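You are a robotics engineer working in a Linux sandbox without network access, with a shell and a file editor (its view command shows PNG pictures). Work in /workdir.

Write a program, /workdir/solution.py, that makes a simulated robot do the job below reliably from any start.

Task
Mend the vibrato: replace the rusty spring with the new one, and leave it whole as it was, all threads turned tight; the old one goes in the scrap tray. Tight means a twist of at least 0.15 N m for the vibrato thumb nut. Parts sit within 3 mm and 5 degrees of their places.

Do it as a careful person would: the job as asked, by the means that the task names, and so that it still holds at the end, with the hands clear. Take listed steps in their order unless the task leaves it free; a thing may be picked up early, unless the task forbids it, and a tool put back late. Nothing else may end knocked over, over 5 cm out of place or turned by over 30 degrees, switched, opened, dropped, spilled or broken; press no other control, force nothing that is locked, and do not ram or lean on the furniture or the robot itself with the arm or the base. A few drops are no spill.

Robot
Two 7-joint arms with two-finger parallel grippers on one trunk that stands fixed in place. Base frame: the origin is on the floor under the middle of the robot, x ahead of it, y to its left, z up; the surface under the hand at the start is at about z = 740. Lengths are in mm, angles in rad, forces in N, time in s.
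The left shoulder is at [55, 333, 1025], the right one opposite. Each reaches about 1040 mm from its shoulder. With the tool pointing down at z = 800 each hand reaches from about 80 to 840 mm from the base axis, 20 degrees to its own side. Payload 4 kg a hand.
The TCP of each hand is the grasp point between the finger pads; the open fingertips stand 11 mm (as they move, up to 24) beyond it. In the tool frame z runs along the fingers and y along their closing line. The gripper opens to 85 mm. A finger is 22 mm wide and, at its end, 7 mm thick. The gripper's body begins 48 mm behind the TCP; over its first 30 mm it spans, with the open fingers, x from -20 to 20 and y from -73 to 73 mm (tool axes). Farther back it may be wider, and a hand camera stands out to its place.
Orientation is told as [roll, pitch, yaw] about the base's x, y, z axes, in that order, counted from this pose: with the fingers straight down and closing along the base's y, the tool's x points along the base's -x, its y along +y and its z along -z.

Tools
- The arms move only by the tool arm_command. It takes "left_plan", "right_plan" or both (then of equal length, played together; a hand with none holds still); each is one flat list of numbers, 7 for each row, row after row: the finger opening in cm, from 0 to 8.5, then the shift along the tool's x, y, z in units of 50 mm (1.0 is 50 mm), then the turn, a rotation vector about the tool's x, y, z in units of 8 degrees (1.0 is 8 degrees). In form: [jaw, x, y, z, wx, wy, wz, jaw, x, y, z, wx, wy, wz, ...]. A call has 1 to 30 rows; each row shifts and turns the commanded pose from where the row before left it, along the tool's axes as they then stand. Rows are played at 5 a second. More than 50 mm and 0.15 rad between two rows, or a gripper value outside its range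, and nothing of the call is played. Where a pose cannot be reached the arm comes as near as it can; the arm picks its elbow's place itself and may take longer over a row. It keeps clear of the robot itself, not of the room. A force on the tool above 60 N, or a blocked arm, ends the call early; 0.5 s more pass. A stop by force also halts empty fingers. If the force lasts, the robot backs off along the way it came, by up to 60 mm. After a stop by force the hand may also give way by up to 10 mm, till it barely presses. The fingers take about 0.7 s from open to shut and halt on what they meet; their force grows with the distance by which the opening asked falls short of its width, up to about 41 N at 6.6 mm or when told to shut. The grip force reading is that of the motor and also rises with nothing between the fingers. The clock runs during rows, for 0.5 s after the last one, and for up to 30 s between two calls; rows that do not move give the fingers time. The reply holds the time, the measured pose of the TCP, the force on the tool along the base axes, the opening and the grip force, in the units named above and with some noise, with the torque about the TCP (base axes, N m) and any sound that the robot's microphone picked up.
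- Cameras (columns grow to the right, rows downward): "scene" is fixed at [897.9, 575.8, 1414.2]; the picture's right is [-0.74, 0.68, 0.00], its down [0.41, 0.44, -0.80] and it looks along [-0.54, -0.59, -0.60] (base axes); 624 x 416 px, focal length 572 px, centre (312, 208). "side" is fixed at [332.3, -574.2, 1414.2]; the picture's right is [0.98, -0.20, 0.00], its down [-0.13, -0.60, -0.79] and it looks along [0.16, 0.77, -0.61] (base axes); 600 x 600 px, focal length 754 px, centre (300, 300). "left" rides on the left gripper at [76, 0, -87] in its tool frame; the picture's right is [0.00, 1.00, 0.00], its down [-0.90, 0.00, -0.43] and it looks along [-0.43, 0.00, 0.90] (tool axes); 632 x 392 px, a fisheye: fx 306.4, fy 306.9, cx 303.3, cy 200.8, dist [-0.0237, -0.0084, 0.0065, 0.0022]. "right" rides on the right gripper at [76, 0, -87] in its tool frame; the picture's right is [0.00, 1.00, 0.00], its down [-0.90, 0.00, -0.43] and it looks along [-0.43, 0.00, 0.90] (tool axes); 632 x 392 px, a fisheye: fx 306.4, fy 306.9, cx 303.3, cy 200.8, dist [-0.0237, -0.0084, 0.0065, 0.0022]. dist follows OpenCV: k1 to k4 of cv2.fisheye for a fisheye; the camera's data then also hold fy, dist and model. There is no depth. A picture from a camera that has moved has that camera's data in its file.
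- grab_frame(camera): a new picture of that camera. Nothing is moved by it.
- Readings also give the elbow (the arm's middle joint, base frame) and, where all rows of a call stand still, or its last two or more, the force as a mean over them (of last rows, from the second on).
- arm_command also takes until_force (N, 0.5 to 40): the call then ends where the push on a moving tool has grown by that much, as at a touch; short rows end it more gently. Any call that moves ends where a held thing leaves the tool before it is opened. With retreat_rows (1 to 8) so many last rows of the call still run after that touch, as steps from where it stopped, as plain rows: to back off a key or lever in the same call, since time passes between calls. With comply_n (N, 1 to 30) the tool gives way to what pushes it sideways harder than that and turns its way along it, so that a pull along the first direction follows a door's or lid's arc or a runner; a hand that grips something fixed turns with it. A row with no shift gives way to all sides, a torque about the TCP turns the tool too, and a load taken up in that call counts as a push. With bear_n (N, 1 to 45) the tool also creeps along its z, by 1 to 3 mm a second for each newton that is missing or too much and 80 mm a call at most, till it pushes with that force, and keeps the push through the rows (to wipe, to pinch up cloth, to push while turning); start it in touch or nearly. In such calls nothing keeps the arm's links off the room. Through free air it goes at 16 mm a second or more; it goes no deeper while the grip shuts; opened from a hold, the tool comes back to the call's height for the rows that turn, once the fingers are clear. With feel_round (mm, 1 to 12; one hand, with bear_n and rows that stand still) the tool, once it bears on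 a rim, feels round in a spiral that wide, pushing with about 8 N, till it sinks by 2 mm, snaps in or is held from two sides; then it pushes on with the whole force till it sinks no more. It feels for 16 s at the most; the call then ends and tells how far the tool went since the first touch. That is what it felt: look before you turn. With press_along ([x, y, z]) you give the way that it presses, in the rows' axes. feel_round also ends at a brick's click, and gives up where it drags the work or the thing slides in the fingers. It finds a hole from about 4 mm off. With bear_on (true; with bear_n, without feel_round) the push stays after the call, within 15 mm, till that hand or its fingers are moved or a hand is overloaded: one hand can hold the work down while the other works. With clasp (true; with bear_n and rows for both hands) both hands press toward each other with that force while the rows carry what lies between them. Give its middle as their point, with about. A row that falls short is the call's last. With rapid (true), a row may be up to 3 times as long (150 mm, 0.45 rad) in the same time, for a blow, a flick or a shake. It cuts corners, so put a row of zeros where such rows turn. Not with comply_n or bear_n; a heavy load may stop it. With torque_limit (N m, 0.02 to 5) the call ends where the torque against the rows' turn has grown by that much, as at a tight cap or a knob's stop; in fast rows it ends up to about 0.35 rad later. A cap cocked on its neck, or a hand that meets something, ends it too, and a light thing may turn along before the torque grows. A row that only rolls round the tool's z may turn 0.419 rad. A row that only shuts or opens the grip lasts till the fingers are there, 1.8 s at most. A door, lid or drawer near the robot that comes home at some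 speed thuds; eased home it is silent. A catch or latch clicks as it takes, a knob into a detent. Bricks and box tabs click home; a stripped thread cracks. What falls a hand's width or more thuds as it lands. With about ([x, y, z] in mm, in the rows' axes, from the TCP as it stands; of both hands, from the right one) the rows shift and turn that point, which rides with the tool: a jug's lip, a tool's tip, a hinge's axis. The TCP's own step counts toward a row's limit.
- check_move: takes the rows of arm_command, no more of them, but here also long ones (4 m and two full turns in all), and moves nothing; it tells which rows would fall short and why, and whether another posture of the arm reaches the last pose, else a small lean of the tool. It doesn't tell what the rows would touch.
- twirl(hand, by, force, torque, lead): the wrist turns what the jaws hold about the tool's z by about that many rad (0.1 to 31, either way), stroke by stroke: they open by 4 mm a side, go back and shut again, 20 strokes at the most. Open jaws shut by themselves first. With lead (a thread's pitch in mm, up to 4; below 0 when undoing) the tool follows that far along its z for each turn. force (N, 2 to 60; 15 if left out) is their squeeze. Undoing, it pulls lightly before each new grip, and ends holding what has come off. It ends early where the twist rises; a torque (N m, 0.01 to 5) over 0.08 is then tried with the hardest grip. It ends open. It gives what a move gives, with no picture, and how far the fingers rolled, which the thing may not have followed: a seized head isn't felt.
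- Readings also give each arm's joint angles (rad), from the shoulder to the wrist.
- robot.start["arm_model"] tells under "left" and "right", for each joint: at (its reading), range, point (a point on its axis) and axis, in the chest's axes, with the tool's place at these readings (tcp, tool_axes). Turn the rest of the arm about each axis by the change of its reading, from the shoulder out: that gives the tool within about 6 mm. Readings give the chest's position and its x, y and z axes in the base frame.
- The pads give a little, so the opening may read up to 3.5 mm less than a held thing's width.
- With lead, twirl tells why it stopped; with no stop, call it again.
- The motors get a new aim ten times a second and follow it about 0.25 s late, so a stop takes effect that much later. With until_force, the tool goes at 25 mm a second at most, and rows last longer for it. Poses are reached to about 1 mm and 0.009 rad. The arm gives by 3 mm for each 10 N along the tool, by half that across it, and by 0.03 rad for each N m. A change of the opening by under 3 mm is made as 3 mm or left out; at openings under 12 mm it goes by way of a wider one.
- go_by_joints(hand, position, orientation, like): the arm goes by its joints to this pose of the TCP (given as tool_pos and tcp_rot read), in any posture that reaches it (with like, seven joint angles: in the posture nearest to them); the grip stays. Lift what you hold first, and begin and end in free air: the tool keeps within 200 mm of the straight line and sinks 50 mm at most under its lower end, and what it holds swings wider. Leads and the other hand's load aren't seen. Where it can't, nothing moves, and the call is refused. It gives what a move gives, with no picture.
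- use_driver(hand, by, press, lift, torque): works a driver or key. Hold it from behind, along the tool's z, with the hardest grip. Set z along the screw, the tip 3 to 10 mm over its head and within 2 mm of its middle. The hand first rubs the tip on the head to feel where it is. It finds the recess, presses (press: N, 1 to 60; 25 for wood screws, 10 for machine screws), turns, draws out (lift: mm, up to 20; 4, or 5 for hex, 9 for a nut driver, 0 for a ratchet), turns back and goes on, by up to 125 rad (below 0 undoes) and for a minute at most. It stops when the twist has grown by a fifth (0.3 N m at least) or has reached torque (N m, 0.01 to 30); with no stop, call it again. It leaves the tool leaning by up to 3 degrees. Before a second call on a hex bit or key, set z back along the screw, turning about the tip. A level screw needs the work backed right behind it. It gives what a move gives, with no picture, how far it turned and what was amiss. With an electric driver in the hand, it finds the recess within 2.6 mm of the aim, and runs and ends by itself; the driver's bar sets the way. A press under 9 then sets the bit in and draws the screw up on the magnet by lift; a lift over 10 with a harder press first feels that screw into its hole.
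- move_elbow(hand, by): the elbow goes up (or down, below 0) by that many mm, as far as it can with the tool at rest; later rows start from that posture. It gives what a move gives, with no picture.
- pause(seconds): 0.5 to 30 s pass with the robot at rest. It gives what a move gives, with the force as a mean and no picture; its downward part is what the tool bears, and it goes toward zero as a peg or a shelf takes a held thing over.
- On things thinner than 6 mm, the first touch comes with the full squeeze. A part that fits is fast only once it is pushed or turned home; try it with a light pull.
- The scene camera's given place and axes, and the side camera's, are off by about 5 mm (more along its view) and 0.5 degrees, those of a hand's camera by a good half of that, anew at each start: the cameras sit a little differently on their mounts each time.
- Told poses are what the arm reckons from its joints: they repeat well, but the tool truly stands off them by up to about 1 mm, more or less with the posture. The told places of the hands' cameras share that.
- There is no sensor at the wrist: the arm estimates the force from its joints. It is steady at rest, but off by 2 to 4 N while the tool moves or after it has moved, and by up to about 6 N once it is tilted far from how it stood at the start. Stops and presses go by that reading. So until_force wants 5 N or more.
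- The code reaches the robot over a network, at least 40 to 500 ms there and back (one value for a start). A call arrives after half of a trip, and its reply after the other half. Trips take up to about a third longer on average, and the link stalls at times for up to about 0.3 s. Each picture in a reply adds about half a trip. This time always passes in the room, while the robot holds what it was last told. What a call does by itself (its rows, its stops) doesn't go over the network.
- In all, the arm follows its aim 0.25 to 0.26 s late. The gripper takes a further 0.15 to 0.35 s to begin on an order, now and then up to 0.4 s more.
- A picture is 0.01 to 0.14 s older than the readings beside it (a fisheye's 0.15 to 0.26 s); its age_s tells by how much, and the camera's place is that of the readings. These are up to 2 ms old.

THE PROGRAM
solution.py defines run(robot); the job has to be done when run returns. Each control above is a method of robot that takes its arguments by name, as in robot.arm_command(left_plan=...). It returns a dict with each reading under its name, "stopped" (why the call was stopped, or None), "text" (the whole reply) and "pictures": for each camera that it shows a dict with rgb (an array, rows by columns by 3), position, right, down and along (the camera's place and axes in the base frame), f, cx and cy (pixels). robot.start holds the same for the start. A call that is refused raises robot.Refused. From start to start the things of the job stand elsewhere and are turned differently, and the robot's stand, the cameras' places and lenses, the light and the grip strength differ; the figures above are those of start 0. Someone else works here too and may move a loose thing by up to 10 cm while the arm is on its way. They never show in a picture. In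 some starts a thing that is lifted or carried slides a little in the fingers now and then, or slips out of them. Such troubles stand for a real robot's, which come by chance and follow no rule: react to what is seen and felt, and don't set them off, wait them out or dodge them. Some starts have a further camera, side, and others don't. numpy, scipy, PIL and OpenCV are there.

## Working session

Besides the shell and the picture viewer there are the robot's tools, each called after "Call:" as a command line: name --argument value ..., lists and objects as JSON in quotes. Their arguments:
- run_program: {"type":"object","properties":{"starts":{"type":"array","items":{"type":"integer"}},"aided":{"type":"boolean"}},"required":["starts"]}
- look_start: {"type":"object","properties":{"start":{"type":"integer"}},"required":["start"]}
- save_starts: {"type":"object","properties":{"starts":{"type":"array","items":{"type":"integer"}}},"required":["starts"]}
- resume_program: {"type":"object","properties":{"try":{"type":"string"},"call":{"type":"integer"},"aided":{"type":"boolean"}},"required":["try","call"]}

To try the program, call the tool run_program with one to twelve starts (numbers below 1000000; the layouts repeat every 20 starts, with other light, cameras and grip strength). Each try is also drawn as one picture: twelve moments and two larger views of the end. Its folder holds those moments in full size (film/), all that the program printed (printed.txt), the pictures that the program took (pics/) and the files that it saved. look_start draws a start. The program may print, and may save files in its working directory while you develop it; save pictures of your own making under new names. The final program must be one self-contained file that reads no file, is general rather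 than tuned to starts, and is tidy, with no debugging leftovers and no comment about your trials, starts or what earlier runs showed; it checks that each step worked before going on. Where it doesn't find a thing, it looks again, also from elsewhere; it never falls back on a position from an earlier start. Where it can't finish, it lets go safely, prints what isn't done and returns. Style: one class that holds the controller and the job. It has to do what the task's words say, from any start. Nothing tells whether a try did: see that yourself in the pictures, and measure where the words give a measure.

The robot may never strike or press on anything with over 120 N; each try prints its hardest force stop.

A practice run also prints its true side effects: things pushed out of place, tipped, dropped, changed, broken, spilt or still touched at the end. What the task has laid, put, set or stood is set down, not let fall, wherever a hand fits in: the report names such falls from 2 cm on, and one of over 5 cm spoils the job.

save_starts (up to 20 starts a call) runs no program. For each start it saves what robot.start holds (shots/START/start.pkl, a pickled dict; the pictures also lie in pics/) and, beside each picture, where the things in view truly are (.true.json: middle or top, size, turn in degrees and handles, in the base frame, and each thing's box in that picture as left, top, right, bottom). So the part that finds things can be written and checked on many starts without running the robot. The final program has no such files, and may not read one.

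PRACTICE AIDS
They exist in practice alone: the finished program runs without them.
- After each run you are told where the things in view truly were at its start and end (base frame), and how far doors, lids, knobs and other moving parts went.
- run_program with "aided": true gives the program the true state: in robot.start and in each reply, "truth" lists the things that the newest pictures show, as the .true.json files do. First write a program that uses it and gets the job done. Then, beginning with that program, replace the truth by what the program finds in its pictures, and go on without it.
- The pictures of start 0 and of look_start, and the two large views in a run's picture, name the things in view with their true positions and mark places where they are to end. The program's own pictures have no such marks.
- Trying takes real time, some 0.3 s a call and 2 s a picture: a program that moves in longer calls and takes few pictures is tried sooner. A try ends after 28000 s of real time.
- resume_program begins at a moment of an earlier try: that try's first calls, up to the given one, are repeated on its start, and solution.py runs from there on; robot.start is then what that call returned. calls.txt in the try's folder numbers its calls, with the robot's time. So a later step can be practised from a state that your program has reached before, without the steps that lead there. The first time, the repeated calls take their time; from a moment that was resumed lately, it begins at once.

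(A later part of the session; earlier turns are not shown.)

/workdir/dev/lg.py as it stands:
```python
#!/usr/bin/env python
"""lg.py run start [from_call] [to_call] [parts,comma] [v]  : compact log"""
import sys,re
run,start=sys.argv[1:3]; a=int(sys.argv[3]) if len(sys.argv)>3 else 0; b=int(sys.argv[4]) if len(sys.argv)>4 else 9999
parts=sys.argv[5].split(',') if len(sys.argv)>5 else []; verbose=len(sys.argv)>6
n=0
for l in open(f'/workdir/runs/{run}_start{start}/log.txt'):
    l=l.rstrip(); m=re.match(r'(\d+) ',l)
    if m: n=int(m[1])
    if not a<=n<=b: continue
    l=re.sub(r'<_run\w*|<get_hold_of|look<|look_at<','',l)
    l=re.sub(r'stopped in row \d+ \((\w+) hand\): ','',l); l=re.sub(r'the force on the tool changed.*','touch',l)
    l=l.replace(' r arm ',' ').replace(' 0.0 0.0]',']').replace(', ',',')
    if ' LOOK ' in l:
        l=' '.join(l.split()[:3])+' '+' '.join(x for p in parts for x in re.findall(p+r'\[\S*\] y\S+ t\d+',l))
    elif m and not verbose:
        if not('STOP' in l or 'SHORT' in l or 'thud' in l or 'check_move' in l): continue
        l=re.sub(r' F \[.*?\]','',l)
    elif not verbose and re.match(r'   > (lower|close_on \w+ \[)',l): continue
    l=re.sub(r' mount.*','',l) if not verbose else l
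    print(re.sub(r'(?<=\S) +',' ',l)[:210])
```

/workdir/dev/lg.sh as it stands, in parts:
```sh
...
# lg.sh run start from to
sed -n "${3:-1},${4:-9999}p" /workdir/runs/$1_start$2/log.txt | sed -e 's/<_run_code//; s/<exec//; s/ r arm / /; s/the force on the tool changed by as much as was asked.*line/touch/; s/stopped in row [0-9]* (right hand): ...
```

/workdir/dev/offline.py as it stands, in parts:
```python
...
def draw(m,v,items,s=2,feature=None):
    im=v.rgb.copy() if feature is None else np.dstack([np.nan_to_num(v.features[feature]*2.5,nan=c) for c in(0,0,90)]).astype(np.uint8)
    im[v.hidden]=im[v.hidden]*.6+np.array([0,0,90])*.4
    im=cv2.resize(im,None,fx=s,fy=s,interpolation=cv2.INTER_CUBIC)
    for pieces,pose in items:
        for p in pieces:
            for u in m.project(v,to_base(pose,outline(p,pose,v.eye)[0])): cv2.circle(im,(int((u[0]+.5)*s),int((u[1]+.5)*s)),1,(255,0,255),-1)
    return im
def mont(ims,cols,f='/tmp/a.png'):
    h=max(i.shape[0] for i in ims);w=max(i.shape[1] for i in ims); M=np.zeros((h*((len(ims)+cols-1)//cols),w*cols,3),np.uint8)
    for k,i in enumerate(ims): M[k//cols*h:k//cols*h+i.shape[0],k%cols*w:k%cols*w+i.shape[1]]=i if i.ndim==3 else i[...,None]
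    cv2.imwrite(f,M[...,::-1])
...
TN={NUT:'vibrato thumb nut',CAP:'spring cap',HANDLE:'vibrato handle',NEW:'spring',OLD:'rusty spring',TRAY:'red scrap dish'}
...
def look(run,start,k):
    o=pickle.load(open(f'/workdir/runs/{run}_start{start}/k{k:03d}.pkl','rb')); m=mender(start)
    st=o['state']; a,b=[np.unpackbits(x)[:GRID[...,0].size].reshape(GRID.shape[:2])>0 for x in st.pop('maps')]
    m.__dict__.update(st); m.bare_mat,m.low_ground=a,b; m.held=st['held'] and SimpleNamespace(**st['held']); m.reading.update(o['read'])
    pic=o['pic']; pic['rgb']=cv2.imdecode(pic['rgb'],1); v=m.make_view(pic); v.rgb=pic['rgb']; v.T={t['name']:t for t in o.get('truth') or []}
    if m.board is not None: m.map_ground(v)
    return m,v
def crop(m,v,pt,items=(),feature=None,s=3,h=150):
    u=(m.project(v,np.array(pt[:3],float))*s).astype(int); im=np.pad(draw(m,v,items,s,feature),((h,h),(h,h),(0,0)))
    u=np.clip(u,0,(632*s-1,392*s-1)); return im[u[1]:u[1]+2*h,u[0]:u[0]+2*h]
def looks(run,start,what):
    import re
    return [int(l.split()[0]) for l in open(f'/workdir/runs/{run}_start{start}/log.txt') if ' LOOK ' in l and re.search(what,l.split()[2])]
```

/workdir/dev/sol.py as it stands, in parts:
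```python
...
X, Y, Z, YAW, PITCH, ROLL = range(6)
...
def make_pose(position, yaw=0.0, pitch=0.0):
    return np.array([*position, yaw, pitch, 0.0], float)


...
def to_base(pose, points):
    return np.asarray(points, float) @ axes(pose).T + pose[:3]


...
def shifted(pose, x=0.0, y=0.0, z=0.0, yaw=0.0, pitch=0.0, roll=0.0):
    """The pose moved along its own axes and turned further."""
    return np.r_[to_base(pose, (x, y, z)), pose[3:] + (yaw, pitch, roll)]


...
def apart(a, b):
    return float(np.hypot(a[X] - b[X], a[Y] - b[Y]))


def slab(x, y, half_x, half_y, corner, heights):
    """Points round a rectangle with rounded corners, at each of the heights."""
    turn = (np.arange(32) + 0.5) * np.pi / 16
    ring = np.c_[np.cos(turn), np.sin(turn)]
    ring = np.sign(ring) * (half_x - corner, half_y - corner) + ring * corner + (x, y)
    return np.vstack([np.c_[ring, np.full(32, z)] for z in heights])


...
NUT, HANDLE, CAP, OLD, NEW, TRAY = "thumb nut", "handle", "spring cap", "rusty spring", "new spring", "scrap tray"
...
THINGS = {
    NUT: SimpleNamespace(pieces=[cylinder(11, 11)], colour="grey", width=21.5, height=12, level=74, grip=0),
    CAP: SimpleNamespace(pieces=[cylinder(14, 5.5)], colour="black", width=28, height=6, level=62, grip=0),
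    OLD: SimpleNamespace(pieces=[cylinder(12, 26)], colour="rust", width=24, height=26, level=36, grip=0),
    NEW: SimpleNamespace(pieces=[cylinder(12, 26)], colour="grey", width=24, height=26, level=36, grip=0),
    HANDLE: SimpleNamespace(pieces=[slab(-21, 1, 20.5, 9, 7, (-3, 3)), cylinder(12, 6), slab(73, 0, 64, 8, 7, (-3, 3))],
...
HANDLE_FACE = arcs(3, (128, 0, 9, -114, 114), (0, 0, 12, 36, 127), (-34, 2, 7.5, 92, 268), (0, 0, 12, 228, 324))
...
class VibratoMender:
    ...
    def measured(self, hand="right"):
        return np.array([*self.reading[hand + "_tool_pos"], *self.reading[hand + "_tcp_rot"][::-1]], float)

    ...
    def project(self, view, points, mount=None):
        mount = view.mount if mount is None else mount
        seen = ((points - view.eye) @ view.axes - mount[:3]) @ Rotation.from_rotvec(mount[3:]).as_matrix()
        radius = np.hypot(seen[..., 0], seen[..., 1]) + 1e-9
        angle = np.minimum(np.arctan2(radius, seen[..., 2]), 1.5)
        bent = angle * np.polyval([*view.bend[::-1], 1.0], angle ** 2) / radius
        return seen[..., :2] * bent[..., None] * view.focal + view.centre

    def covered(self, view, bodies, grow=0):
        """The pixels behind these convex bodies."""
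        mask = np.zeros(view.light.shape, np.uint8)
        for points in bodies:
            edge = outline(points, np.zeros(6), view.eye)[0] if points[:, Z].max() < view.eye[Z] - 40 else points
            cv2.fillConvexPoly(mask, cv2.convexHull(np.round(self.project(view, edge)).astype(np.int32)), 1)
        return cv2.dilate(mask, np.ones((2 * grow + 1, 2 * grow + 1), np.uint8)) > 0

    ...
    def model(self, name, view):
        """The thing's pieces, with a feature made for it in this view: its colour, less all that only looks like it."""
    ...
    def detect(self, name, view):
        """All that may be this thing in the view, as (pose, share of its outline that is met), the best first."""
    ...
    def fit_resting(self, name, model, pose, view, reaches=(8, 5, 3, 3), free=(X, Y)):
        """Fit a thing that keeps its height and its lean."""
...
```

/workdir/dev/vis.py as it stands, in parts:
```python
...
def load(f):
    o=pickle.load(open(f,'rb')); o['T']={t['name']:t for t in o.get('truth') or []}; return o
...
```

View /tmp/a.png

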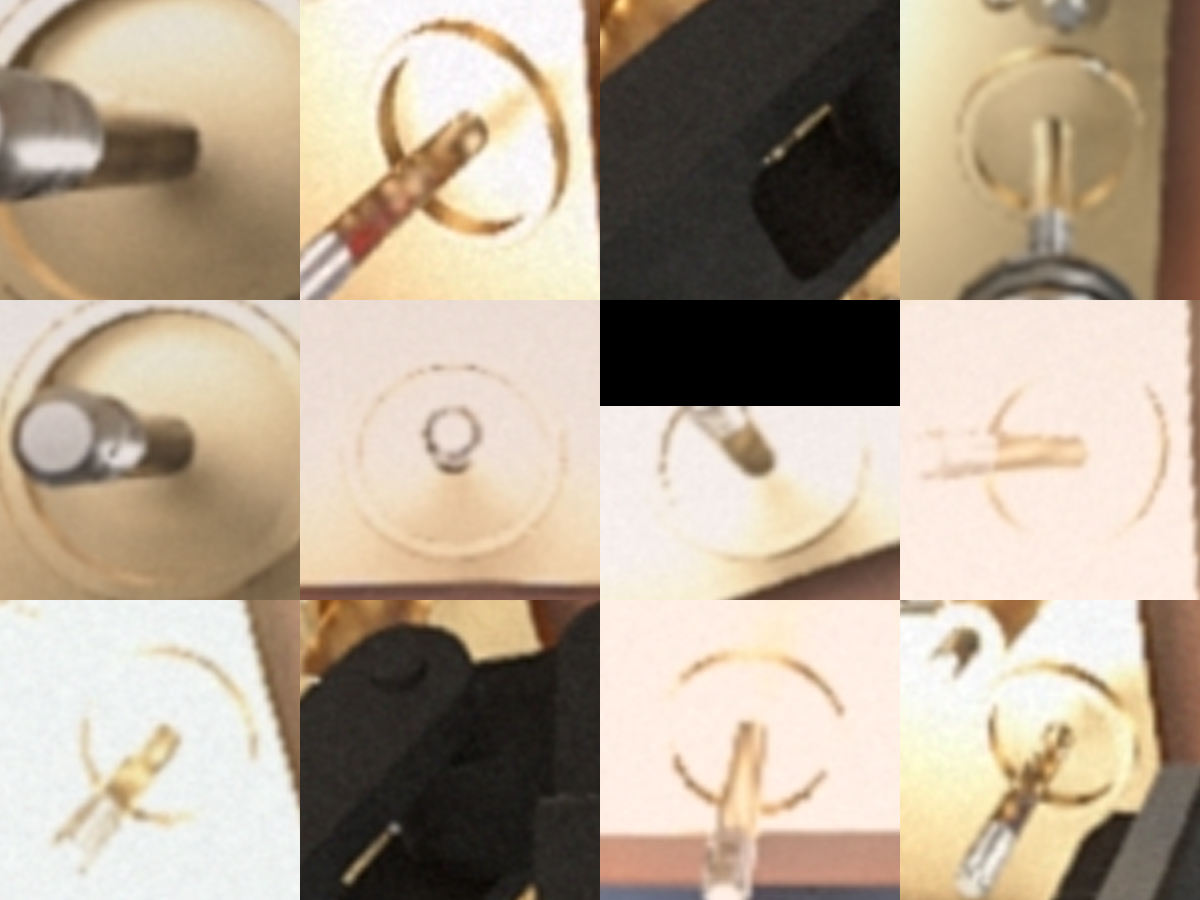

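```bash
cd /workdir; for s in 1 6 10 11 12; do echo == $s; awk '/DONE.*new spring/{f=1} f&&/inhand/{print} f&&/lower<put_on|start_nut|twi/{print $1,$3,$6,$7,$8,$14,$15,$16,$18} f&&/DONE/{print $5,$6}' runs/012_start$s/log.txt | cut -c1-100 | tr '\n' ';' | sed 's/   */ /g; s/<_run_code//g; s/<_run_module_as_main//g' | cut -c1-2300; echo; done; ls runs/012_start7 | grep -v pkl; sed -n 168,171p runs/012_start7/calls.txt | cut -c1-200
cat > solution.py <<'E'
def run(robot):
    r=robot.start
    print(r['right_tool_pos'], r['right_grip_width'])
    o=robot.arm_command(right_plan=[1.6,0,0,0,0,0,0]*2,bear_n=10,feel_round=3)
    print(o['text']); print({k:v for k,v in o.items() if k not in('pictures','text','truth') and 'left' not in k})
    o=robot.pause(seconds=1); print(o['right_tool_pos'],o['right_wrist_force'])
    o=robot.arm_command(right_plan=[1.6,0,0,0,0,0,0]*2); print(o['right_tool_pos'],o['right_wrist_force'])
E
```

```text
== 1
'new spring',; > inhand cap [ 0.34 -0.9 0.25] tilt 1; > inhand cap [-0.36 -0.9 0.24] tilt 1;180 lower<put_on [371.3 5.7 839.0 [-0.1, 0.6, 2.1] 28.2;'spring cap',; > inhand handle [-0.62 -0.13 -0.29] tilt 0; > inhand handle [-0.18 -0.13 -0.26] tilt 0;199 lower<put_on [370.9 40.2 846.1 [-0.4, 2.3, 1.5] 14.7;'handle', 'put_on'];212 look<check_grasp<start_nut 802] y81 t0 handle[371, 53, 824] t1; > inhand nut [ 0.5 -0.86 -0.76] tilt 1;213 travel<hover_over_stud<start_nut [300.7 -71.2 873.7 [1.7, 0.3, -1.6] 20.5;214 travel<hover_over_stud<start_nut [361.4 -5.6 873.7 [0.9, -0.6, -0.6] 20.5;215 travel<hover_over_stud<start_nut [371.5 6.0 873.4 [1.2, 0.2, -0.2] 20.5; > inhand nut [ 0.3 -0.09 -0.15] tilt 1;217 start_nut<screw_on [371.7 4.3 865.8 [0.6, 1.3, -2.4] 20.5;218 lower<start_nut<screw_on [371.6 4.7 859.7 [0.8, 0.4, -0.6] 20.5;219 turn_nut<start_nut<screw_on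 [371.3 4.6 858.4 [-1.9, -0.1, -1.5] 20.5;220 nut_is_free<start_nut<screw_on [371.7 5.2 858.4 [0.3, 0.7, -7.3] 20.5;221 nut_is_free<start_nut<screw_on [371.7 5.2 858.4 [-0.1, 0.6, -2.1] 20.5;'thumb nut',;236 tighten [371.7 5.1 856.2 [1.8, 1.8, -0.5] 32.3;237 tighten [371.7 4.8 855.6 [1.7, 1.4, -1.2] 31.4;238 tighten [371.7 4.9 855.7 [2.1, 0.4, -1.0] 31.4; ;

== 6
'new spring',; > inhand cap [-0.58 0.84 0.64] tilt 1; > inhand cap [-0.98 0.93 1.14] tilt 1;186 lower<put_on [469.7 107.4 838.8 [-0.7, -3.0, 5.6] 28.0;'spring cap',; > inhand handle [-0.43 0.35 -0.36] tilt 0; > inhand handle [-0.33 0.95 -0.26] tilt 0;205 lower<put_on [470.1 142.7 846.0 [0.0, -0.7, 2.4] 14.8;'handle', 'put_on'];218 look<check_grasp<start_nut 802] y-96 t0 handle[470, 154, 824] t1; > inhand nut [ 1.28 -0.82 -0.05] tilt 0;219 travel<hover_over_stud<start_nut [404.4 104.9 872.4 [-0.9, -2.0, 1.7] 21.6;220 travel<hover_over_stud<start_nut [469.3 107.5 872.7 [1.5, -1.1, 2.7] 21.6; > inhand nut [-0.1 0.59 0.55] tilt 0;222 start_nut<screw_on [470.3 107.0 864.5 [-0.8, -1.4, 0.9] 21.6;223 lower<start_nut<screw_on [469.4 107.2 858.2 [-0.6, -1.5, 1.8] 20.4;224 turn_nut<start_nut<screw_on [468.2 108.2 857.8 [-4.1, -5.5, 3.4] 20.4;225 nut_is_free<start_nut<screw_on [468.2 108.3 857.8 [-2.2, -2.8, -1.5] 20.4;226 nut_is_free<start_nut<screw_on [468.3 108.3 857.8 [-3.6, -3.3, 3.1] 20.4;'thumb nut',;241 tighten [468.8 106.9 857.3 [-0.3, -2.4, 3.0] 31.2;242 tighten [468.4 107.3 856.6 [0.3, -1.0, 0.1] 31.2;243 tighten [468.1 107.6 856.6 [1.1, 0.4, 0.7] 31.2; ;

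== 10
'new spring',; > inhand cap [-0.9 0.56 0.54] tilt 1; > inhand cap [-0.22 -0.3 1.24] tilt 1;172 lower<put_on [370.4 55.8 838.6 [-2.6, 0.5, 4.7] 28.0;'spring cap',; > inhand handle [ 0.28 0.03 -0.53] tilt 0; > inhand handle [ 0.39 0.37 -0.08] tilt 0;192 lower<put_on [369.8 91.0 845.5 [-2.7, -0.2, 5.0] 14.8;'handle', 'put_on'];206 look<check_grasp<start_nut 802] y23 t0 handle[370, 103, 823] t1; > inhand nut [ 0.7 0.34 -0.56] tilt 0;207 travel<hover_over_stud<start_nut [307.6 -14.6 874.6 [-1.4, 0.4, -0.5] 20.4;208 travel<hover_over_stud<start_nut [369.5 56.2 874.0 [-2.7, 1.2, -0.2] 20.4; > inhand nut [0.7 0.39 0.34] tilt 0;210 start_nut<screw_on [370.2 55.7 866.0 [-1.2, 1.6, -0.1] 20.4;211 lower<start_nut<screw_on [369.7 55.7 859.3 [-1.3, 1.2, -0.2] 20.4;212 turn_nut<start_nut<screw_on [369.2 55.9 858.7 [-2.3, -0.9, 1.5] 20.4;213 nut_is_free<start_nut<screw_on [369.4 55.6 858.9 [-2.1, 2.3, -5.4] 20.4;214 nut_is_free<start_nut<screw_on [369.3 55.5 858.7 [-3.0, 0.7, 0.7] 20.4;'thumb nut',;229 tighten [368.7 56.3 855.0 [-1.1, 0.6, 0.3] 32.5;230 tighten [368.8 55.7 854.2 [-1.7, 0.7, 0.0] 31.6;231 tighten [369.2 55.6 854.3 [-1.8, -0.1, -0.1] 31.6; ;

== 11
'new spring',; > inhand cap [ 1.33 -0.11 0.14] tilt 0; > inhand cap [ 1.47 -0.01 -0.05] tilt 0;208 lower<put_on [418.9 1.2 839.3 [0.0, -0.3, 2.0] 27.9;'spring cap',;

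== 12
'new spring',; > inhand cap [-0.16 -0.44 0.44] tilt 1; > inhand cap [ 0.24 -0.04 0.34] tilt 1;281 lower<put_on [418.7 6.5 838.6 [1.6, -0.6, 7.3] 28.0;'spring cap',; > inhand handle [-0.12 0.16 -0.56] tilt 0; > inhand handle [ 0.53 -0.08 -0.63] tilt 0;300 lower<put_on [417.9 41.3 846.3 [0.0, -0.3, 4.0] 14.8;'handle', 'put_on'];313 look<check_grasp<start_nut 802] y126 t0 handle[418, 54, 824] t1; > inhand nut [-1.77 0.33 -0.16] tilt 0;314 travel<hover_over_stud<start_nut [355.1 7.7 871.9 [-1.6, 0.3, 0.1] 21.6;315 travel<hover_over_stud<start_nut [417.6 6.5 872.2 [-1.9, 0.7, 1.9] 20.4; > inhand nut [-0.8 0.54 -0.06] tilt 0;317 start_nut<screw_on [417.1 7.3 863.1 [-1.5, 0.7, 1.6] 20.4;318 lower<start_nut<screw_on [416.8 6.3 855.9 [-0.9, 0.0, 2.4] 20.4;319 turn_nut<start_nut<screw_on [416.1 6.6 855.1 [-2.1, -1.9, 0.8] 20.4;320 nut_is_free<start_nut<screw_on [416.1 6.7 855.1 [-3.0, -2.6, -3.0] 20.4;321 nut_is_free<start_nut<screw_on [416.2 6.7 855.1 [-4.1, -0.5, 0.6] 20.4;'thumb nut',;336 tighten [415.6 7.4 856.3 [-1.3, -0.3, 1.0] 31.2;337 tighten [415.6 7.1 856.4 [-1.1, -0.9, 0.1] 31.2;338 tighten [415.4 7.2 856.4 [-1.3, 0.0, 0.0] 31.2; ;

calls.txt
film
film.png
log.txt
pics
printed.txt
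solution.py
168 321.1 s arm_command
169 322.8 s arm_command
170 323.6 s arm_command
171 325.4 s arm_command
```

Call:
resume_program --try "012_start7" --call 169 --aided true

```text
start 7: the program ran to its end; ended at 339 s after 3 calls; force stops 0; side effects: vibrato spring is still touched; picture: runs/013_start7/film.png
truly, at the start (base frame, mm): spring middle [464.0, -185.0, 766.0], turned -146.0 degrees; spring cap middle [420.0, 55.0, 818.0], turned -90.0 degrees; vibrato handle middle [420.0, 103.0, 824.0], turned -90.0 degrees; vibrato thumb nut middle [420.0, 55.0, 833.0], turned -90.0 degrees; rusty spring middle [420.0, 55.0, 802.0], turned -90.0 degrees; scrap tray top [351.0, -150.0, 757.0], turned -90.0 degrees; spring vibrato middle [446.0, 60.0, 793.0], turned -90.0 degrees; red scrap dish middle [351.0, -150.0, 766.0], turned -90.0 degrees; vibrato work board middle [426.0, 85.0, 750.0], turned -90.0 degrees; vibrato leaflet middle [710.0, -40.0, 873.0], turned -85.0 degrees
truly, at the end (base frame, mm): spring middle [422.0, 51.0, 802.0], turned 134.0 degrees; spring cap middle [357.0, -16.0, 756.0], turned -177.0 degrees; vibrato handle middle [308.0, 149.0, 756.0], turned -90.0 degrees; vibrato thumb nut middle [355.0, 56.0, 759.0], turned 22.0 degrees; rusty spring middle [352.0, -152.0, 770.0], turned -1.0 degrees; scrap tray top [351.0, -150.0, 757.0], turned -90.0 degrees; spring vibrato middle [449.0, 56.0, 793.0], turned -89.0 degrees; vibrato work board middle [426.0, 85.0, 750.0], turned -90.0 degrees; red scrap dish middle [351.0, -150.0, 766.0], turned -90.0 degrees; vibrato leaflet middle [710.0, -40.0, 873.0], turned -85.0 degrees; flannel middle [715.0, 383.0, 760.0], its own corners [[710.0, 486.0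, 741.0], [649.0, 376.0, 742.0], [720.0, 259.0, 754.0], [785.0, 480.0, 741.0]], 30% lying open
[420.8, 53.2, 825.8] 24.1
clock: 336.5
left_tool_pos: [422.6, 205.2, 813.7]
left_tcp_rot: [0.0, 1.131, 1.555]
left_wrist_force: [0.2, -1.0, 1.5]
left_mean force: [-0.1, -1.28, 1.72]
left_moment: [0.16, 0.03, -0.13]
left_grip_width: 0.0
left_gripper_force: 34.2
left_joint angles: [-1.145, 1.62, -1.299, 1.977, 0.564, 0.717, 1.414]
left_elbow: [225.1, 717.1, 1011.2]
right_tool_pos: [422.3, 51.0, 820.9]
right_tcp_rot: [0.005, -0.017, 1.583]
right_wrist_force: [2.9, -2.5, 0.9]
right_mean force: [0.85, -0.06, 7.8]
right_moment: [-0.21, -0.1, 0.05]
right_grip_width: 23.2
right_gripper_force: 24.2
right_joint angles: [0.585, 0.78, -0.365, 1.527, 0.312, 0.883, -2.608]
right_elbow: [309.0, -172.3, 1325.1]
right joints allow a turn about the tool's z of: [1.396, -6.283]
the right tool went since the first touch: [1.4, -2.3, -4.9]
chest position: [0.0, 0.2, 1024.8]
chest axes: [[1.0, 0.0, 0.0], [0.0, 1.0, 0.0], [0.0, 0.0, 1.0]]
stopped in row 2 (right hand): it sank and bears again, or is held from two sides; the commanded pose is now the measured one
{'stopped': 'stopped in row 2 (right hand): it sank and bears again, or is held from two sides; the commanded pose is now the measured one', 'clock': 336.5, 'right_tool_pos': [422.3, 51.0, 820.9], 'right_tcp_rot': [0.005, -0.017, 1.583], 'right_wrist_force': [2.9, -2.5, 0.9], 'right_mean force': [0.85, -0.06, 7.8], 'right_moment': [-0.21, -0.1, 0.05], 'right_grip_width': 23.2, 'right_gripper_force': 24.2, 'right_joint angles': [0.585, 0.78, -0.365, 1.527, 0.312, 0.883, -2.608], 'right_elbow': [309.0, -172.3, 1325.1], "right joints allow a turn about the tool's z of": [1.396, -6.283], 'the right tool went since the first touch': [1.4, -2.3, -4.9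], 'chest position': [0.0, 0.2, 1024.8], 'chest axes': [[1.0, 0.0, 0.0], [0.0, 1.0, 0.0], [0.0, 0.0, 1.0]], 'stopped in row 2 (right hand)': 'it sank and bears again, or is held from two sides; the commanded pose is now the measured one'}
[422.2, 51.0, 820.8] [3.0, -3.2, 1.1]
[422.2, 51.1, 820.8] [3.0, -3.1, 1.0]
```

```bash
cd /workdir; python dev/lg.py 012 11 208 240 handle | cut -c1-200 | head -30; cd dev; cat > t15.py <<'E'
from offline import *
ks=[k for k in looks('012',11,'find') if k>208][:3]
ims=[]
for k in ks:
    m,v=look('012',11,k); p=m.loose[HANDLE]; mod=m.model(HANDLE,v)
    print(k,p,m.fit_resting(HANDLE,mod,p,v))
    ims+=[draw(m,v,[([HANDLE_FACE],p)],1),draw(m,v,[([HANDLE_FACE],p)],1,HANDLE)]
mont(ims,2)
E
python t15.py
```

```text
208 t368 lower<put_on [418.9 1.2 839.3 | 90.3] w 27.9 q7 -2.525 STOP touch
   > insist DONE ['wrapped','spring cap','put_on']
214 LOOK find handle[434,-128,756] y-180 t0
   > detect handle
217 LOOK find handle[434,-128,756] y-180 t0
   > detect handle [384.9 -130.2 756.0 | 360.4] 0.95
220 LOOK find handle[434,-128,756] y-180 t0
   > detect handle
223 LOOK find handle[434,-128,756] y-180 t0
   > detect handle [384.6 -129.9 756.0 | 0.8] 0.78
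226 LOOK find handle[434,-128,756] y-180 t0
   > detect handle
229 LOOK find handle[434,-128,756] y-180 t0
   > detect handle [372.6 -130.2 756.0 | 360.1] 0.60
232 LOOK find handle[434,-128,756] y-180 t0
   > detect handle
235 LOOK find handle[434,-128,756] y-180 t0
   > detect handle [384.7 -130.2 756.0 | 360.5] 0.94
238 LOOK find handle[434,-128,756] y-180 t0
   > detect handle
214 [ 385.01 -128.42  756.32    0.01   -0.01    0.  ] (array([ 384.15, -129.65,  756.32,    0.03,   -0.01,    0.  ]), np.float32(0.23404256))
217 [ 385.01 -128.42  756.32    0.01   -0.01    0.  ] (array([ 382.37, -130.09,  756.32,    0.01,   -0.01,    0.  ]), np.float32(0.42553192))
220 [ 385.01 -128.42  756.32    0.01   -0.01    0.  ] (array([ 384.29, -128.53,  756.32,    0.05,   -0.01,    0.  ]), np.float32(0.25531915))
```

View /tmp/a.png

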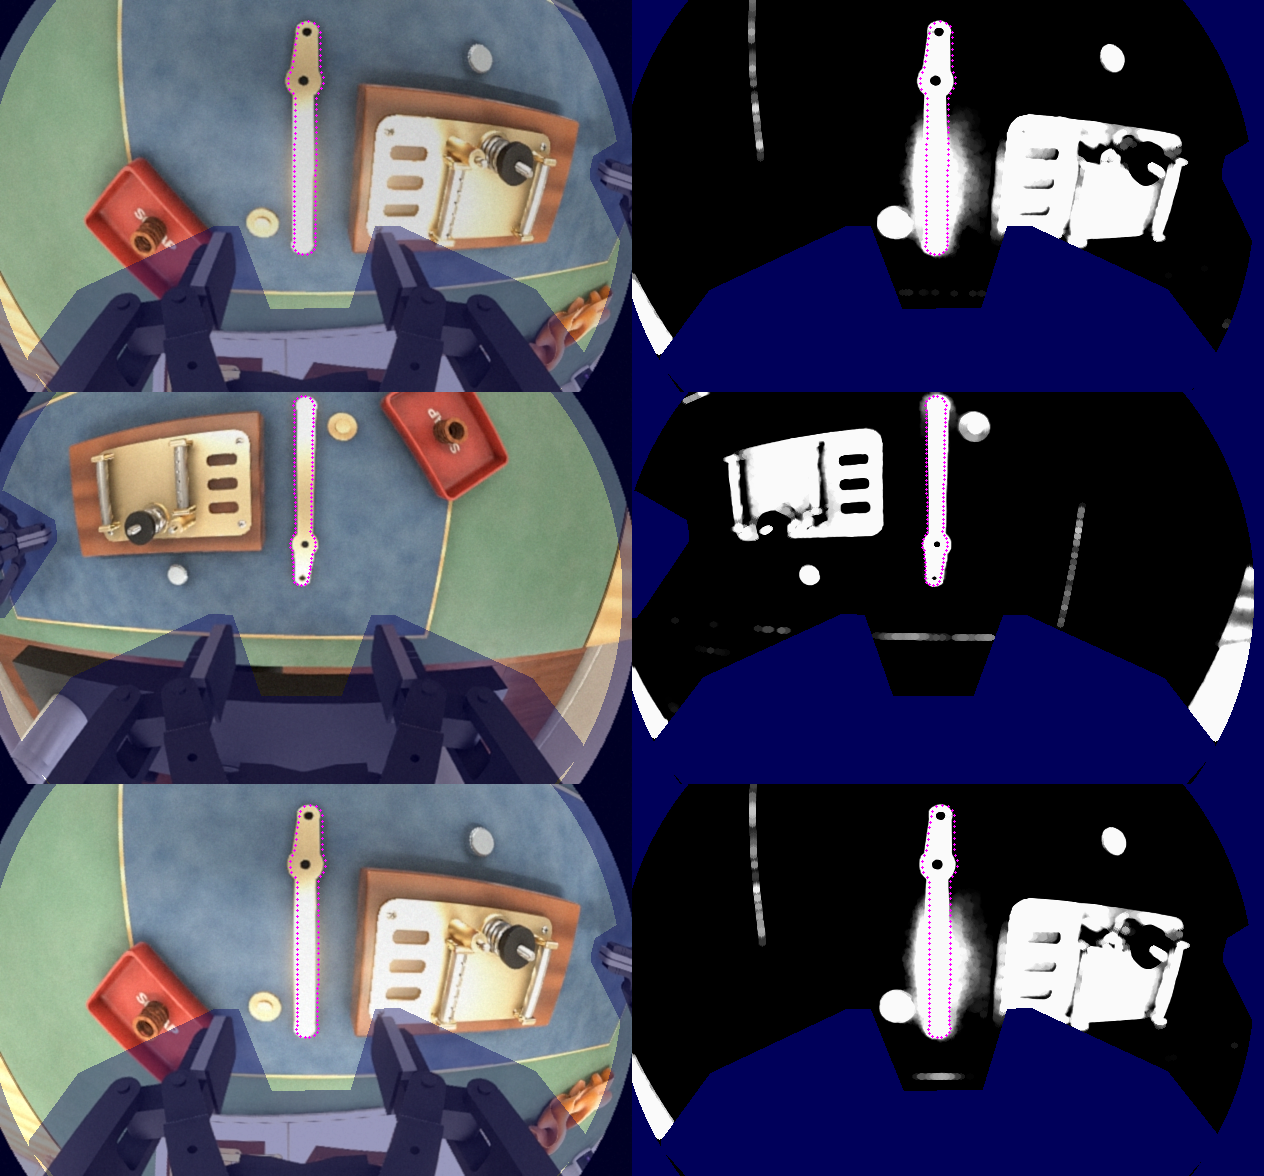

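```bash
cd /workdir/dev; cat > bench.py <<'E'
"""bench.py parts runs... : detect + close fit against truth over saved looks"""
from offline import *
import re,os,multiprocessing as mp
SH={'nut':NUT,'cap':CAP,'handle':HANDLE,'new':NEW,'old':OLD,'tray':TRAY}
def truth_pose(name,t):
    p=make_pose(t['centre'],np.radians(t['yaw']))
    if name==HANDLE: p[YAW]+=np.pi; p=shifted(p,-48)
    return p
def items(runs):
    out=[]
    for r in runs:
        for d in sorted(glob.glob(f'/workdir/runs/{r}_start*')):
            s=int(d.split('start')[1]); seen=set()
            if not os.path.exists(d+'/log.txt'): continue
            prev=''
            for l in open(d+'/log.txt'):
                if ' LOOK ' in l:
                    what=l.split()[2]
                    if 'survey' in what or 'take_stock' in what or 'find_vib' in what: continue
                    if prev not in seen: seen.add(prev); out.append((r,s,int(l.split()[0]),what))
                elif re.match(r'\d+ t',l):
                    g=re.search(r'\[(\S+) (\S+) (\S+) \| (\S+)',l); prev=tuple(round(float(x)/8) for x in g.groups())
    return out
def one(a):
    (r,s,k,what),parts=a; m,v=look(r,s,k); res=[]
    for p in parts:
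        name=SH[p]; t=v.T.get(TN[name])
        if name in m.stack or (m.held and m.held.name==name): continue
        close=name in m.loose and 'pick_up' in what and apart(shifted(m.loose[name],THINGS[name].grip),m.measured())<25
        if not('find' in what or close): continue
        tp=t and truth_pose(name,t); vis=False
        if t:
            cov=m.covered(v,[to_base(tp,q) for q in THINGS[name].pieces]); u=m.project(v,to_base(tp,np.vstack(THINGS[name].pieces)))
            vis=cov.any() and v.hidden[cov].mean()<0.1 and (u>2).all() and (u<(629,389)).all()
        if close and t:
            f,sh=m.fit_resting(name,m.model(name,v),m.loose[name],v); res.append((p,'close',r,s,k,apart(f,tp),sh,0,t['tilt'])); continue
        fs=m.detect(name,v); good=[(apart(f,tp),sh) for f,sh in fs if t and apart(f,tp)<8]; bad=[(f,sh) for f,sh in fs if not t or apart(f,tp)>=8]
        if vis: res.append((p,'near' if apart(shifted(tp,THINGS[name].grip),shifted(m.measured(),-30))<40 else 'far',r,s,k,*(good[0] if good else (np.nan,0)),apart(tp,v.eye),t['tilt']))
        for f,sh in bad: res.append((p,'false',r,s,k,0,sh,f[:3].round(),0))
    return res
if __name__=='__main__':
    parts=sys.argv[1].split(','); cv2.setNumThreads(1)
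    with mp.Pool(2) as P: R=sum(P.map(one,[(i,parts) for i in items(sys.argv[2:])],chunksize=4),[])
    pickle.dump(R,open('/tmp/bench.pkl','wb'))
    for p in parts:
        for kind in('close','near','far'):
            x=[r for r in R if r[:2]==(p,kind)]
            if not x: continue
            e=np.array([r[5] for r in x]); sh=np.array([r[6] for r in x])
            print(p,kind,'n',len(x),'miss',int(np.isnan(e).sum()),'low',int((sh<.55).sum()),'err med/90/max',np.nanpercentile(e,[50,90,100]),'share 10/50',np.percentile(sh,[10,50]),
                  'worst',[(r[2],r[3],r[4],round(float(r[6]),2)) for r in sorted(x,key=lambda r:r[6])[:5] if r[6]<.6])
        x=sorted([r for r in R if r[:2]==(p,'false')],key=lambda r:-r[6])
        print(p,'false',len(x),'>.55:',sum(r[6]>.55 for r in x),[(r[2],r[3],r[4],round(float(r[6]),2),r[7].tolist()) for r in x[:4]])
E
export OMP_NUM_THREADS=1 OPENBLAS_NUM_THREADS=1; time python bench.py nut,cap,handle,new,old,tray 012; python - <<'E'
import pickle
print(pickle.load(open('/workdir/runs/012_start11/k214.pkl','rb'))['truth'][1])
E
```

```text
nut close n 4 miss 0 low 0 err med/90/max [0.98 1.15 1.15] share 10/50 [1. 1.] worst []
nut near n 6 miss 0 low 0 err med/90/max [0.89 1.31 1.4 ] share 10/50 [1. 1.] worst []
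nut far n 79 miss 7 low 7 err med/90/max [1.5  3.49 7.29] share 10/50 [0.87 1.  ] worst [('012', 1, 135, 0.0), ('012', 11, 241, 0.0), ('012', 12, 160, 0.0), ('012', 12, 171, 0.0), ('012', 12, 174, 0.0)]
nut false 86 >.55: 49 [('012', 10, 127, 1.0, [296.0, 113.0, 759.0]), ('012', 7, 304, 1.0, [364.0, -24.0, 759.0]), ('012', 7, 254, 0.96, [447.0, -14.0, 800.0]), ('012', 7, 154, 0.91, [364.0, -22.0, 759.0])]
cap close n 13 miss 0 low 8 err med/90/max [1.23 1.66 1.86] share 10/50 [0. 0.] worst [('012', 3, 226, 0.0), ('012', 4, 174, 0.0), ('012', 7, 251, 0.0), ('012', 8, 181, 0.0), ('012', 8, 192, 0.0)]
cap near n 31 miss 9 low 9 err med/90/max [0.74 1.63 1.99] share 10/50 [0. 1.] worst [('012', 7, 281, 0.0), ('012', 7, 283, 0.0), ('012', 7, 307, 0.0), ('012', 7, 313, 0.0), ('012', 8, 184, 0.0)]
cap far n 33 miss 14 low 16 err med/90/max [1.03 2.12 6.15] share 10/50 [0.   0.59] worst [('012', 12, 165, 0.0), ('012', 12, 174, 0.0), ('012', 12, 191, 0.0), ('012', 3, 147, 0.0), ('012', 6, 147, 0.0)]
cap false 0 >.55: 0 []
handle close n 5 miss 0 low 0 err med/90/max [0.78 1.2  1.28] share 10/50 [0.88 1.  ] worst []
handle near n 12 miss 2 low 2 err med/90/max [0.82 2.4  2.5 ] share 10/50 [0.06 0.97] worst [('012', 11, 214, 0.0), ('012', 11, 232, 0.0), ('012', 10, 178, 0.56)]
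handle far n 36 miss 0 low 0 err med/90/max [1.97 3.31 4.13] share 10/50 [0.84 0.97] worst [('012', 11, 272, 0.57)]
handle false 12 >.55: 7 [('012', 8, 150, 0.78, [308.0, 178.0, 756.0]), ('012', 12, 140, 0.7, [306.0, -85.0, 756.0]), ('012', 8, 211, 0.6, [410.0, 66.0, 792.0]), ('012', 11, 229, 0.6, [373.0, -130.0, 756.0])]
new close n 18 miss 0 low 2 err med/90/max [ 1.36  6.21 63.33] share 10/50 [0.47 0.95] worst [('012', 12, 199, 0.0), ('012', 8, 145, 0.0)]
new near n 24 miss 1 low 4 err med/90/max [1.4  3.1  4.42] share 10/50 [0.51 0.96] worst [('012', 12, 153, 0.0), ('012', 12, 144, 0.48), ('012', 12, 160, 0.5), ('012', 12, 146, 0.54)]
new far n 25 miss 7 low 7 err med/90/max [1.19 2.39 5.66] share 10/50 [0.   0.88] worst [('012', 12, 130, 0.0), ('012', 12, 157, 0.0), ('012', 12, 163, 0.0), ('012', 12, 174, 0.0), ('012', 12, 194, 0.0)]
new false 37 >.55: 17 [('012', 6, 147, 1.0, [414.0, 104.0, 765.0]), ('012', 6, 152, 0.83, [436.0, 60.0, 795.0]), ('012', 12, 157, 0.83, [584.0, -100.0, 753.0]), ('012', 3, 147, 0.83, [273.0, 114.0, 765.0])]
old near n 8 miss 1 low 5 err med/90/max [1.07 1.54 2.03] share 10/50 [0.31 0.51] worst [('012', 6, 143, 0.0), ('012', 4, 139, 0.44), ('012', 11, 137, 0.5), ('012', 3, 143, 0.5), ('012', 12, 140, 0.52)]
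old far n 50 miss 4 low 6 err med/90/max [1.62 2.92 4.28] share 10/50 [0.5  0.72] worst [('012', 11, 252, 0.0), ('012', 11, 270, 0.0), ('012', 11, 280, 0.0), ('012', 8, 209, 0.0), ('012', 12, 286, 0.49)]
old false 26 >.55: 13 [('012', 7, 281, 0.84, [936.0, -604.0, 752.0]), ('012', 3, 143, 0.82, [385.0, 36.0, 801.0]), ('012', 12, 182, 0.73, [221.0, -420.0, 752.0]), ('012', 11, 272, 0.72, [407.0, -642.0, 753.0])]
tray near n 22 miss 0 low 0 err med/90/max [1.14 1.64 2.01] share 10/50 [0.93 0.97] worst []
tray far n 35 miss 0 low 0 err med/90/max [1.91 3.68 5.28] share 10/50 [0.69 0.8 ] worst []
tray false 4 >.55: 2 [('012', 11, 214, 0.66, [505.0, -277.0, 766.0]), ('012', 7, 190, 0.6, [337.0, -137.0, 766.0]), ('012', 7, 226, 0.54, [336.0, -137.0, 766.0]), ('012', 10, 198, 0.54, [403.0, -202.0, 766.0])]
{'name': 'spring cap', 'centre': [419.0, 3.0, 818.0], 'size': [28.0, 28.0, 6.0], 'yaw': -89.0, 'tilt': 0, 'foot_top_z': [815.0, 821.0]}
real	0m42.527s
user	1m18.447s
sys	0m5.043s
```

```bash
cd /workdir/dev; cat > show.py <<'E'
"""show.py part kind [n] [skip]: worst cases of the last bench"""
from offline import *
from bench import SH,truth_pose
R=pickle.load(open('/tmp/bench.pkl','rb')); ims=[]
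n=int(sys.argv[3]) if len(sys.argv)>3 else 6
for p in sys.argv[1].split(','):
  name=SH[p]; kinds=sys.argv[2].split(',')
  x=sorted([r for r in R if r[0]==p and r[1] in kinds],key=lambda r:-r[6] if r[1]=='false' else r[6]-(0 if np.isnan(r[5]) else max(0,r[5]-2)/5))
  cnt={}; sel=[]
  for r in x:
    key=r[2:4]; cnt[key]=cnt.get(key,0)+1
    if cnt[key]<=(int(sys.argv[4]) if len(sys.argv)>4 else 2): sel.append(r)
  for r in sel[:n]:
    m,v=look(*r[2:5]); pt=r[7] if r[1]=='false' else truth_pose(name,v.T[TN[name]])[:3]
    fs=[f for f,s in m.detect(name,v) if apart(f,pt)<10]; it=[(THINGS[name].pieces,f) for f in fs[:1]]
    print(r[:5],np.round(r[5:7],2),r[7],r[8],[np.degrees(f[PITCH]) for f in fs])
    s=1 if name in(HANDLE,TRAY) else 2
    ims+=[crop(m,v,pt,it,s=s,h=100),crop(m,v,pt,it,name,s=s,h=100)]
mont(ims,6)
E
python show.py nut,new false 9
```

```text
('nut', 'false', '012', 10, 127) [0. 1.] [296. 113. 759.] 0 [np.float64(0.0)]
('nut', 'false', '012', 7, 304) [0. 1.] [364. -24. 759.] 0 [np.float64(0.0)]
('nut', 'false', '012', 7, 254) [0.   0.96] [447. -14. 800.] 0 [np.float64(90.0)]
('nut', 'false', '012', 12, 140) [0.  0.9] [342.  56. 759.] 0 [np.float64(0.0)]
('nut', 'false', '012', 11, 241) [0.   0.88] [ 224. -566.  751.] 0 [np.float64(90.0)]
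('nut', 'false', '012', 9, 156) [0.   0.85] [308. -30. 764.] 0 [np.float64(90.0)]
('nut', 'false', '012', 6, 191) [0.   0.81] [688. 168. 746.] 0 [np.float64(0.0)]
('nut', 'false', '012', 12, 182) [0.   0.76] [380.   5. 794.] 0 [np.float64(90.0)]
('nut', 'false', '012', 8, 189) [0.   0.75] [383. -23. 764.] 0 [np.float64(90.0)]
('new', 'false', '012', 6, 147) [0. 1.] [414. 104. 765.] 0 [np.float64(90.0)]
('new', 'false', '012', 6, 152) [0.   0.83] [436.  60. 795.] 0 [np.float64(90.0)]
('new', 'false', '012', 12, 157) [0.   0.83] [ 584. -100.  753.] 0 [np.float64(0.0)]
('new', 'false', '012', 3, 147) [0.   0.83] [273. 114. 765.] 0 [np.float64(90.0)]
('new', 'false', '012', 12, 171) [0.   0.79] [664.  -8. 752.] 0 [np.float64(90.0)]
('new', 'false', '012', 3, 201) [0.   0.69] [439. -59. 766.] 0 [np.float64(0.0)]
('new', 'false', '012', 7, 154) [0.   0.69] [360. -24. 765.] 0 [np.float64(90.0)]
('new', 'false', '012', 10, 21) [0.   0.67] [588. 123. 753.] 0 [np.float64(0.0)]
('new', 'false', '012', 7, 190) [0.   0.65] [ 488. -112.  766.] 0 [np.float64(0.0)]
```

View /tmp/a.png

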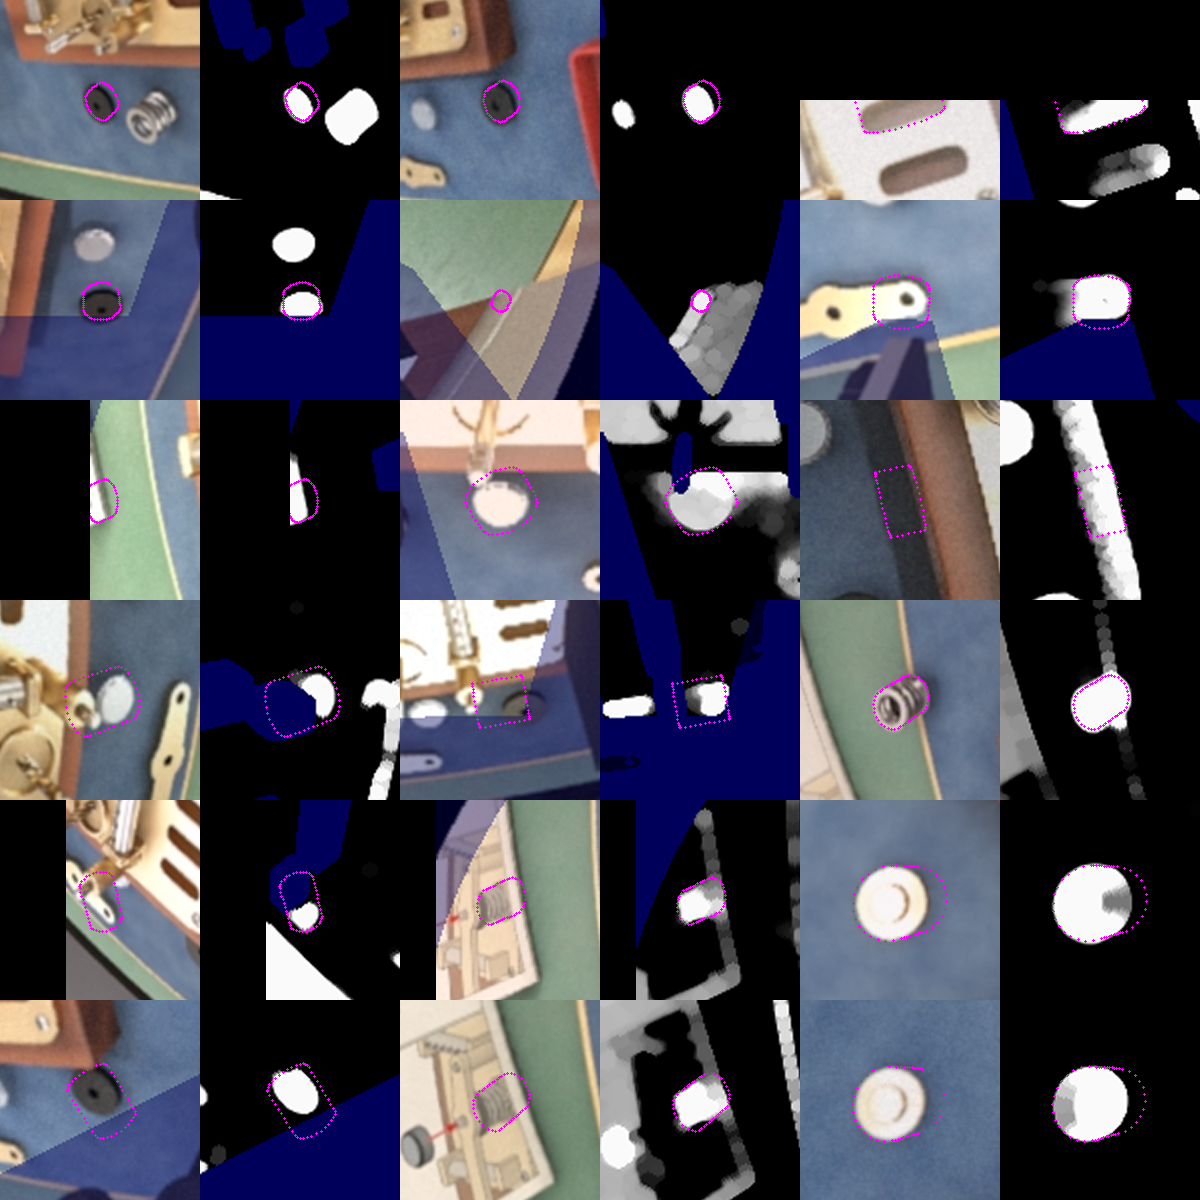

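```bash
cd /workdir/dev; cp sol.py sol_012.py; cat > t16.py <<'E'
from offline import *
from bench import *
rows=[];rc=[]
for r,s,k,what in items(['012']):
    m,v=look(r,s,k)
    t=v.T.get(TN[HANDLE])
    if t and HANDLE in m.loose and apart(truth_pose(HANDLE,t),v.eye)<170:
        p=truth_pose(HANDLE,t); rgb=cv2.GaussianBlur(v.rgb.astype(np.float32),(0,0),.7)
        for x in (-20,25,60,95,120):
            u=np.round(m.project(v,to_base(p,[(x,0,3),(x,13,3),(x,-13,3)]))).astype(int)
            if (u<3).any() or (u>(628,388)).any() or v.hidden[u[:,1],u[:,0]].any(): continue
            c=rgb[u[:,1],u[:,0]]; rows.append([s,k,x,v.mat_light,*c[0],*c[1+c[1:,0].argmax()]])
    t=v.T.get(TN[CAP])
    if t and CAP in m.loose and apart(truth_pose(CAP,t),v.eye)<150:
        p=truth_pose(CAP,t); rgb=cv2.GaussianBlur(v.rgb.astype(np.float32),(0,0),.7)
        u=np.round(m.project(v,to_base(p,slab(0,0,8,8,8,(3,))))).astype(int)
        if (u<3).any() or (u>(628,388)).any() or v.hidden[u[:,1],u[:,0]].any(): continue
        rc.append([s,k,v.mat_light,*rgb[u[:,1],u[:,0]].mean(0),v.features['grey'][u[:,1],u[:,0]].mean(),v.features['black'][u[:,1],u[:,0]].mean()])
A=np.array(rows); np.set_printoptions(precision=2)
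q=[0,2,10,50,90,98,100]
print(len(A)); print('in red/mat',np.percentile(A[:,4]/A[:,3],q)); print('out red/mat',np.percentile(A[:,7]/A[:,3],q)); print('out/in red',np.percentile(A[:,7]/A[:,4],q))
print('in red',np.percentile(A[:,4],q),'out red',np.percentile(A[:,7],q))
print(A[np.argsort(A[:,4]/A[:,3])[:6]].round().astype(int)); print(A[np.argsort(-A[:,7]/A[:,4])[:6]].round().astype(int))
B=np.array(rc); print(len(B),'cap grey',np.percentile(B[:,6],q),'black',np.percentile(B[:,7],q)); print(B[np.argsort(B[:,6])[:6]].round().astype(int))
E
python t16.py
```

```text
214
in red/mat [0.39 0.49 0.52 0.58 0.66 0.72 0.78]
out red/mat [0.19 0.2  0.23 0.26 0.31 0.38 0.41]
out/in red [0.29 0.35 0.38 0.45 0.54 0.68 0.71]
in red [142.91 167.2  179.44 231.4  250.51 254.79 254.93] out red [ 66.29  70.67  78.25  98.39 128.51 157.27 170.33]
[[ 10 181 -20 371 143 119  88  72  84 100]
 [  6 194  25 437 175 151 112  98 115 133]
 [ 12 100  25 459 194 156 116 123 138 165]
 [ 12 289  25 441 203 164 126 104 120 147]
 [ 11 232 -20 399 193 167 124  78  91 103]
 [ 11 244  25 424 207 177 133  87  98 109]]
[[ 11 232  60 399 228 228 228 162 160 160]
 [ 11 272  25 435 233 234 233 165 162 159]
 [ 11 244  95 424 243 244 243 170 166 166]
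 [  7 254 120 379 220 190 151 153 137 117]
 [  7 307  95 419 233 203 162 158 144 122]
 [ 11 214  60 376 214 214 213 144 142 141]]
66 cap grey [100. 100. 100. 100. 100. 100. 100.] black [  0.     0.     3.06  94.17 100.   100.   100.  ]
[[  1 139 387  87  80  76 100  55]
 [  1 167 409  67  61  58 100  99]
 [  1 170 440  49  44  43 100 100]
 [ 10 141 357  63  59  55 100  94]
 [ 10 159 365  61  58  55 100  99]
 [ 10 162 382  45  42  39 100 100]]
```

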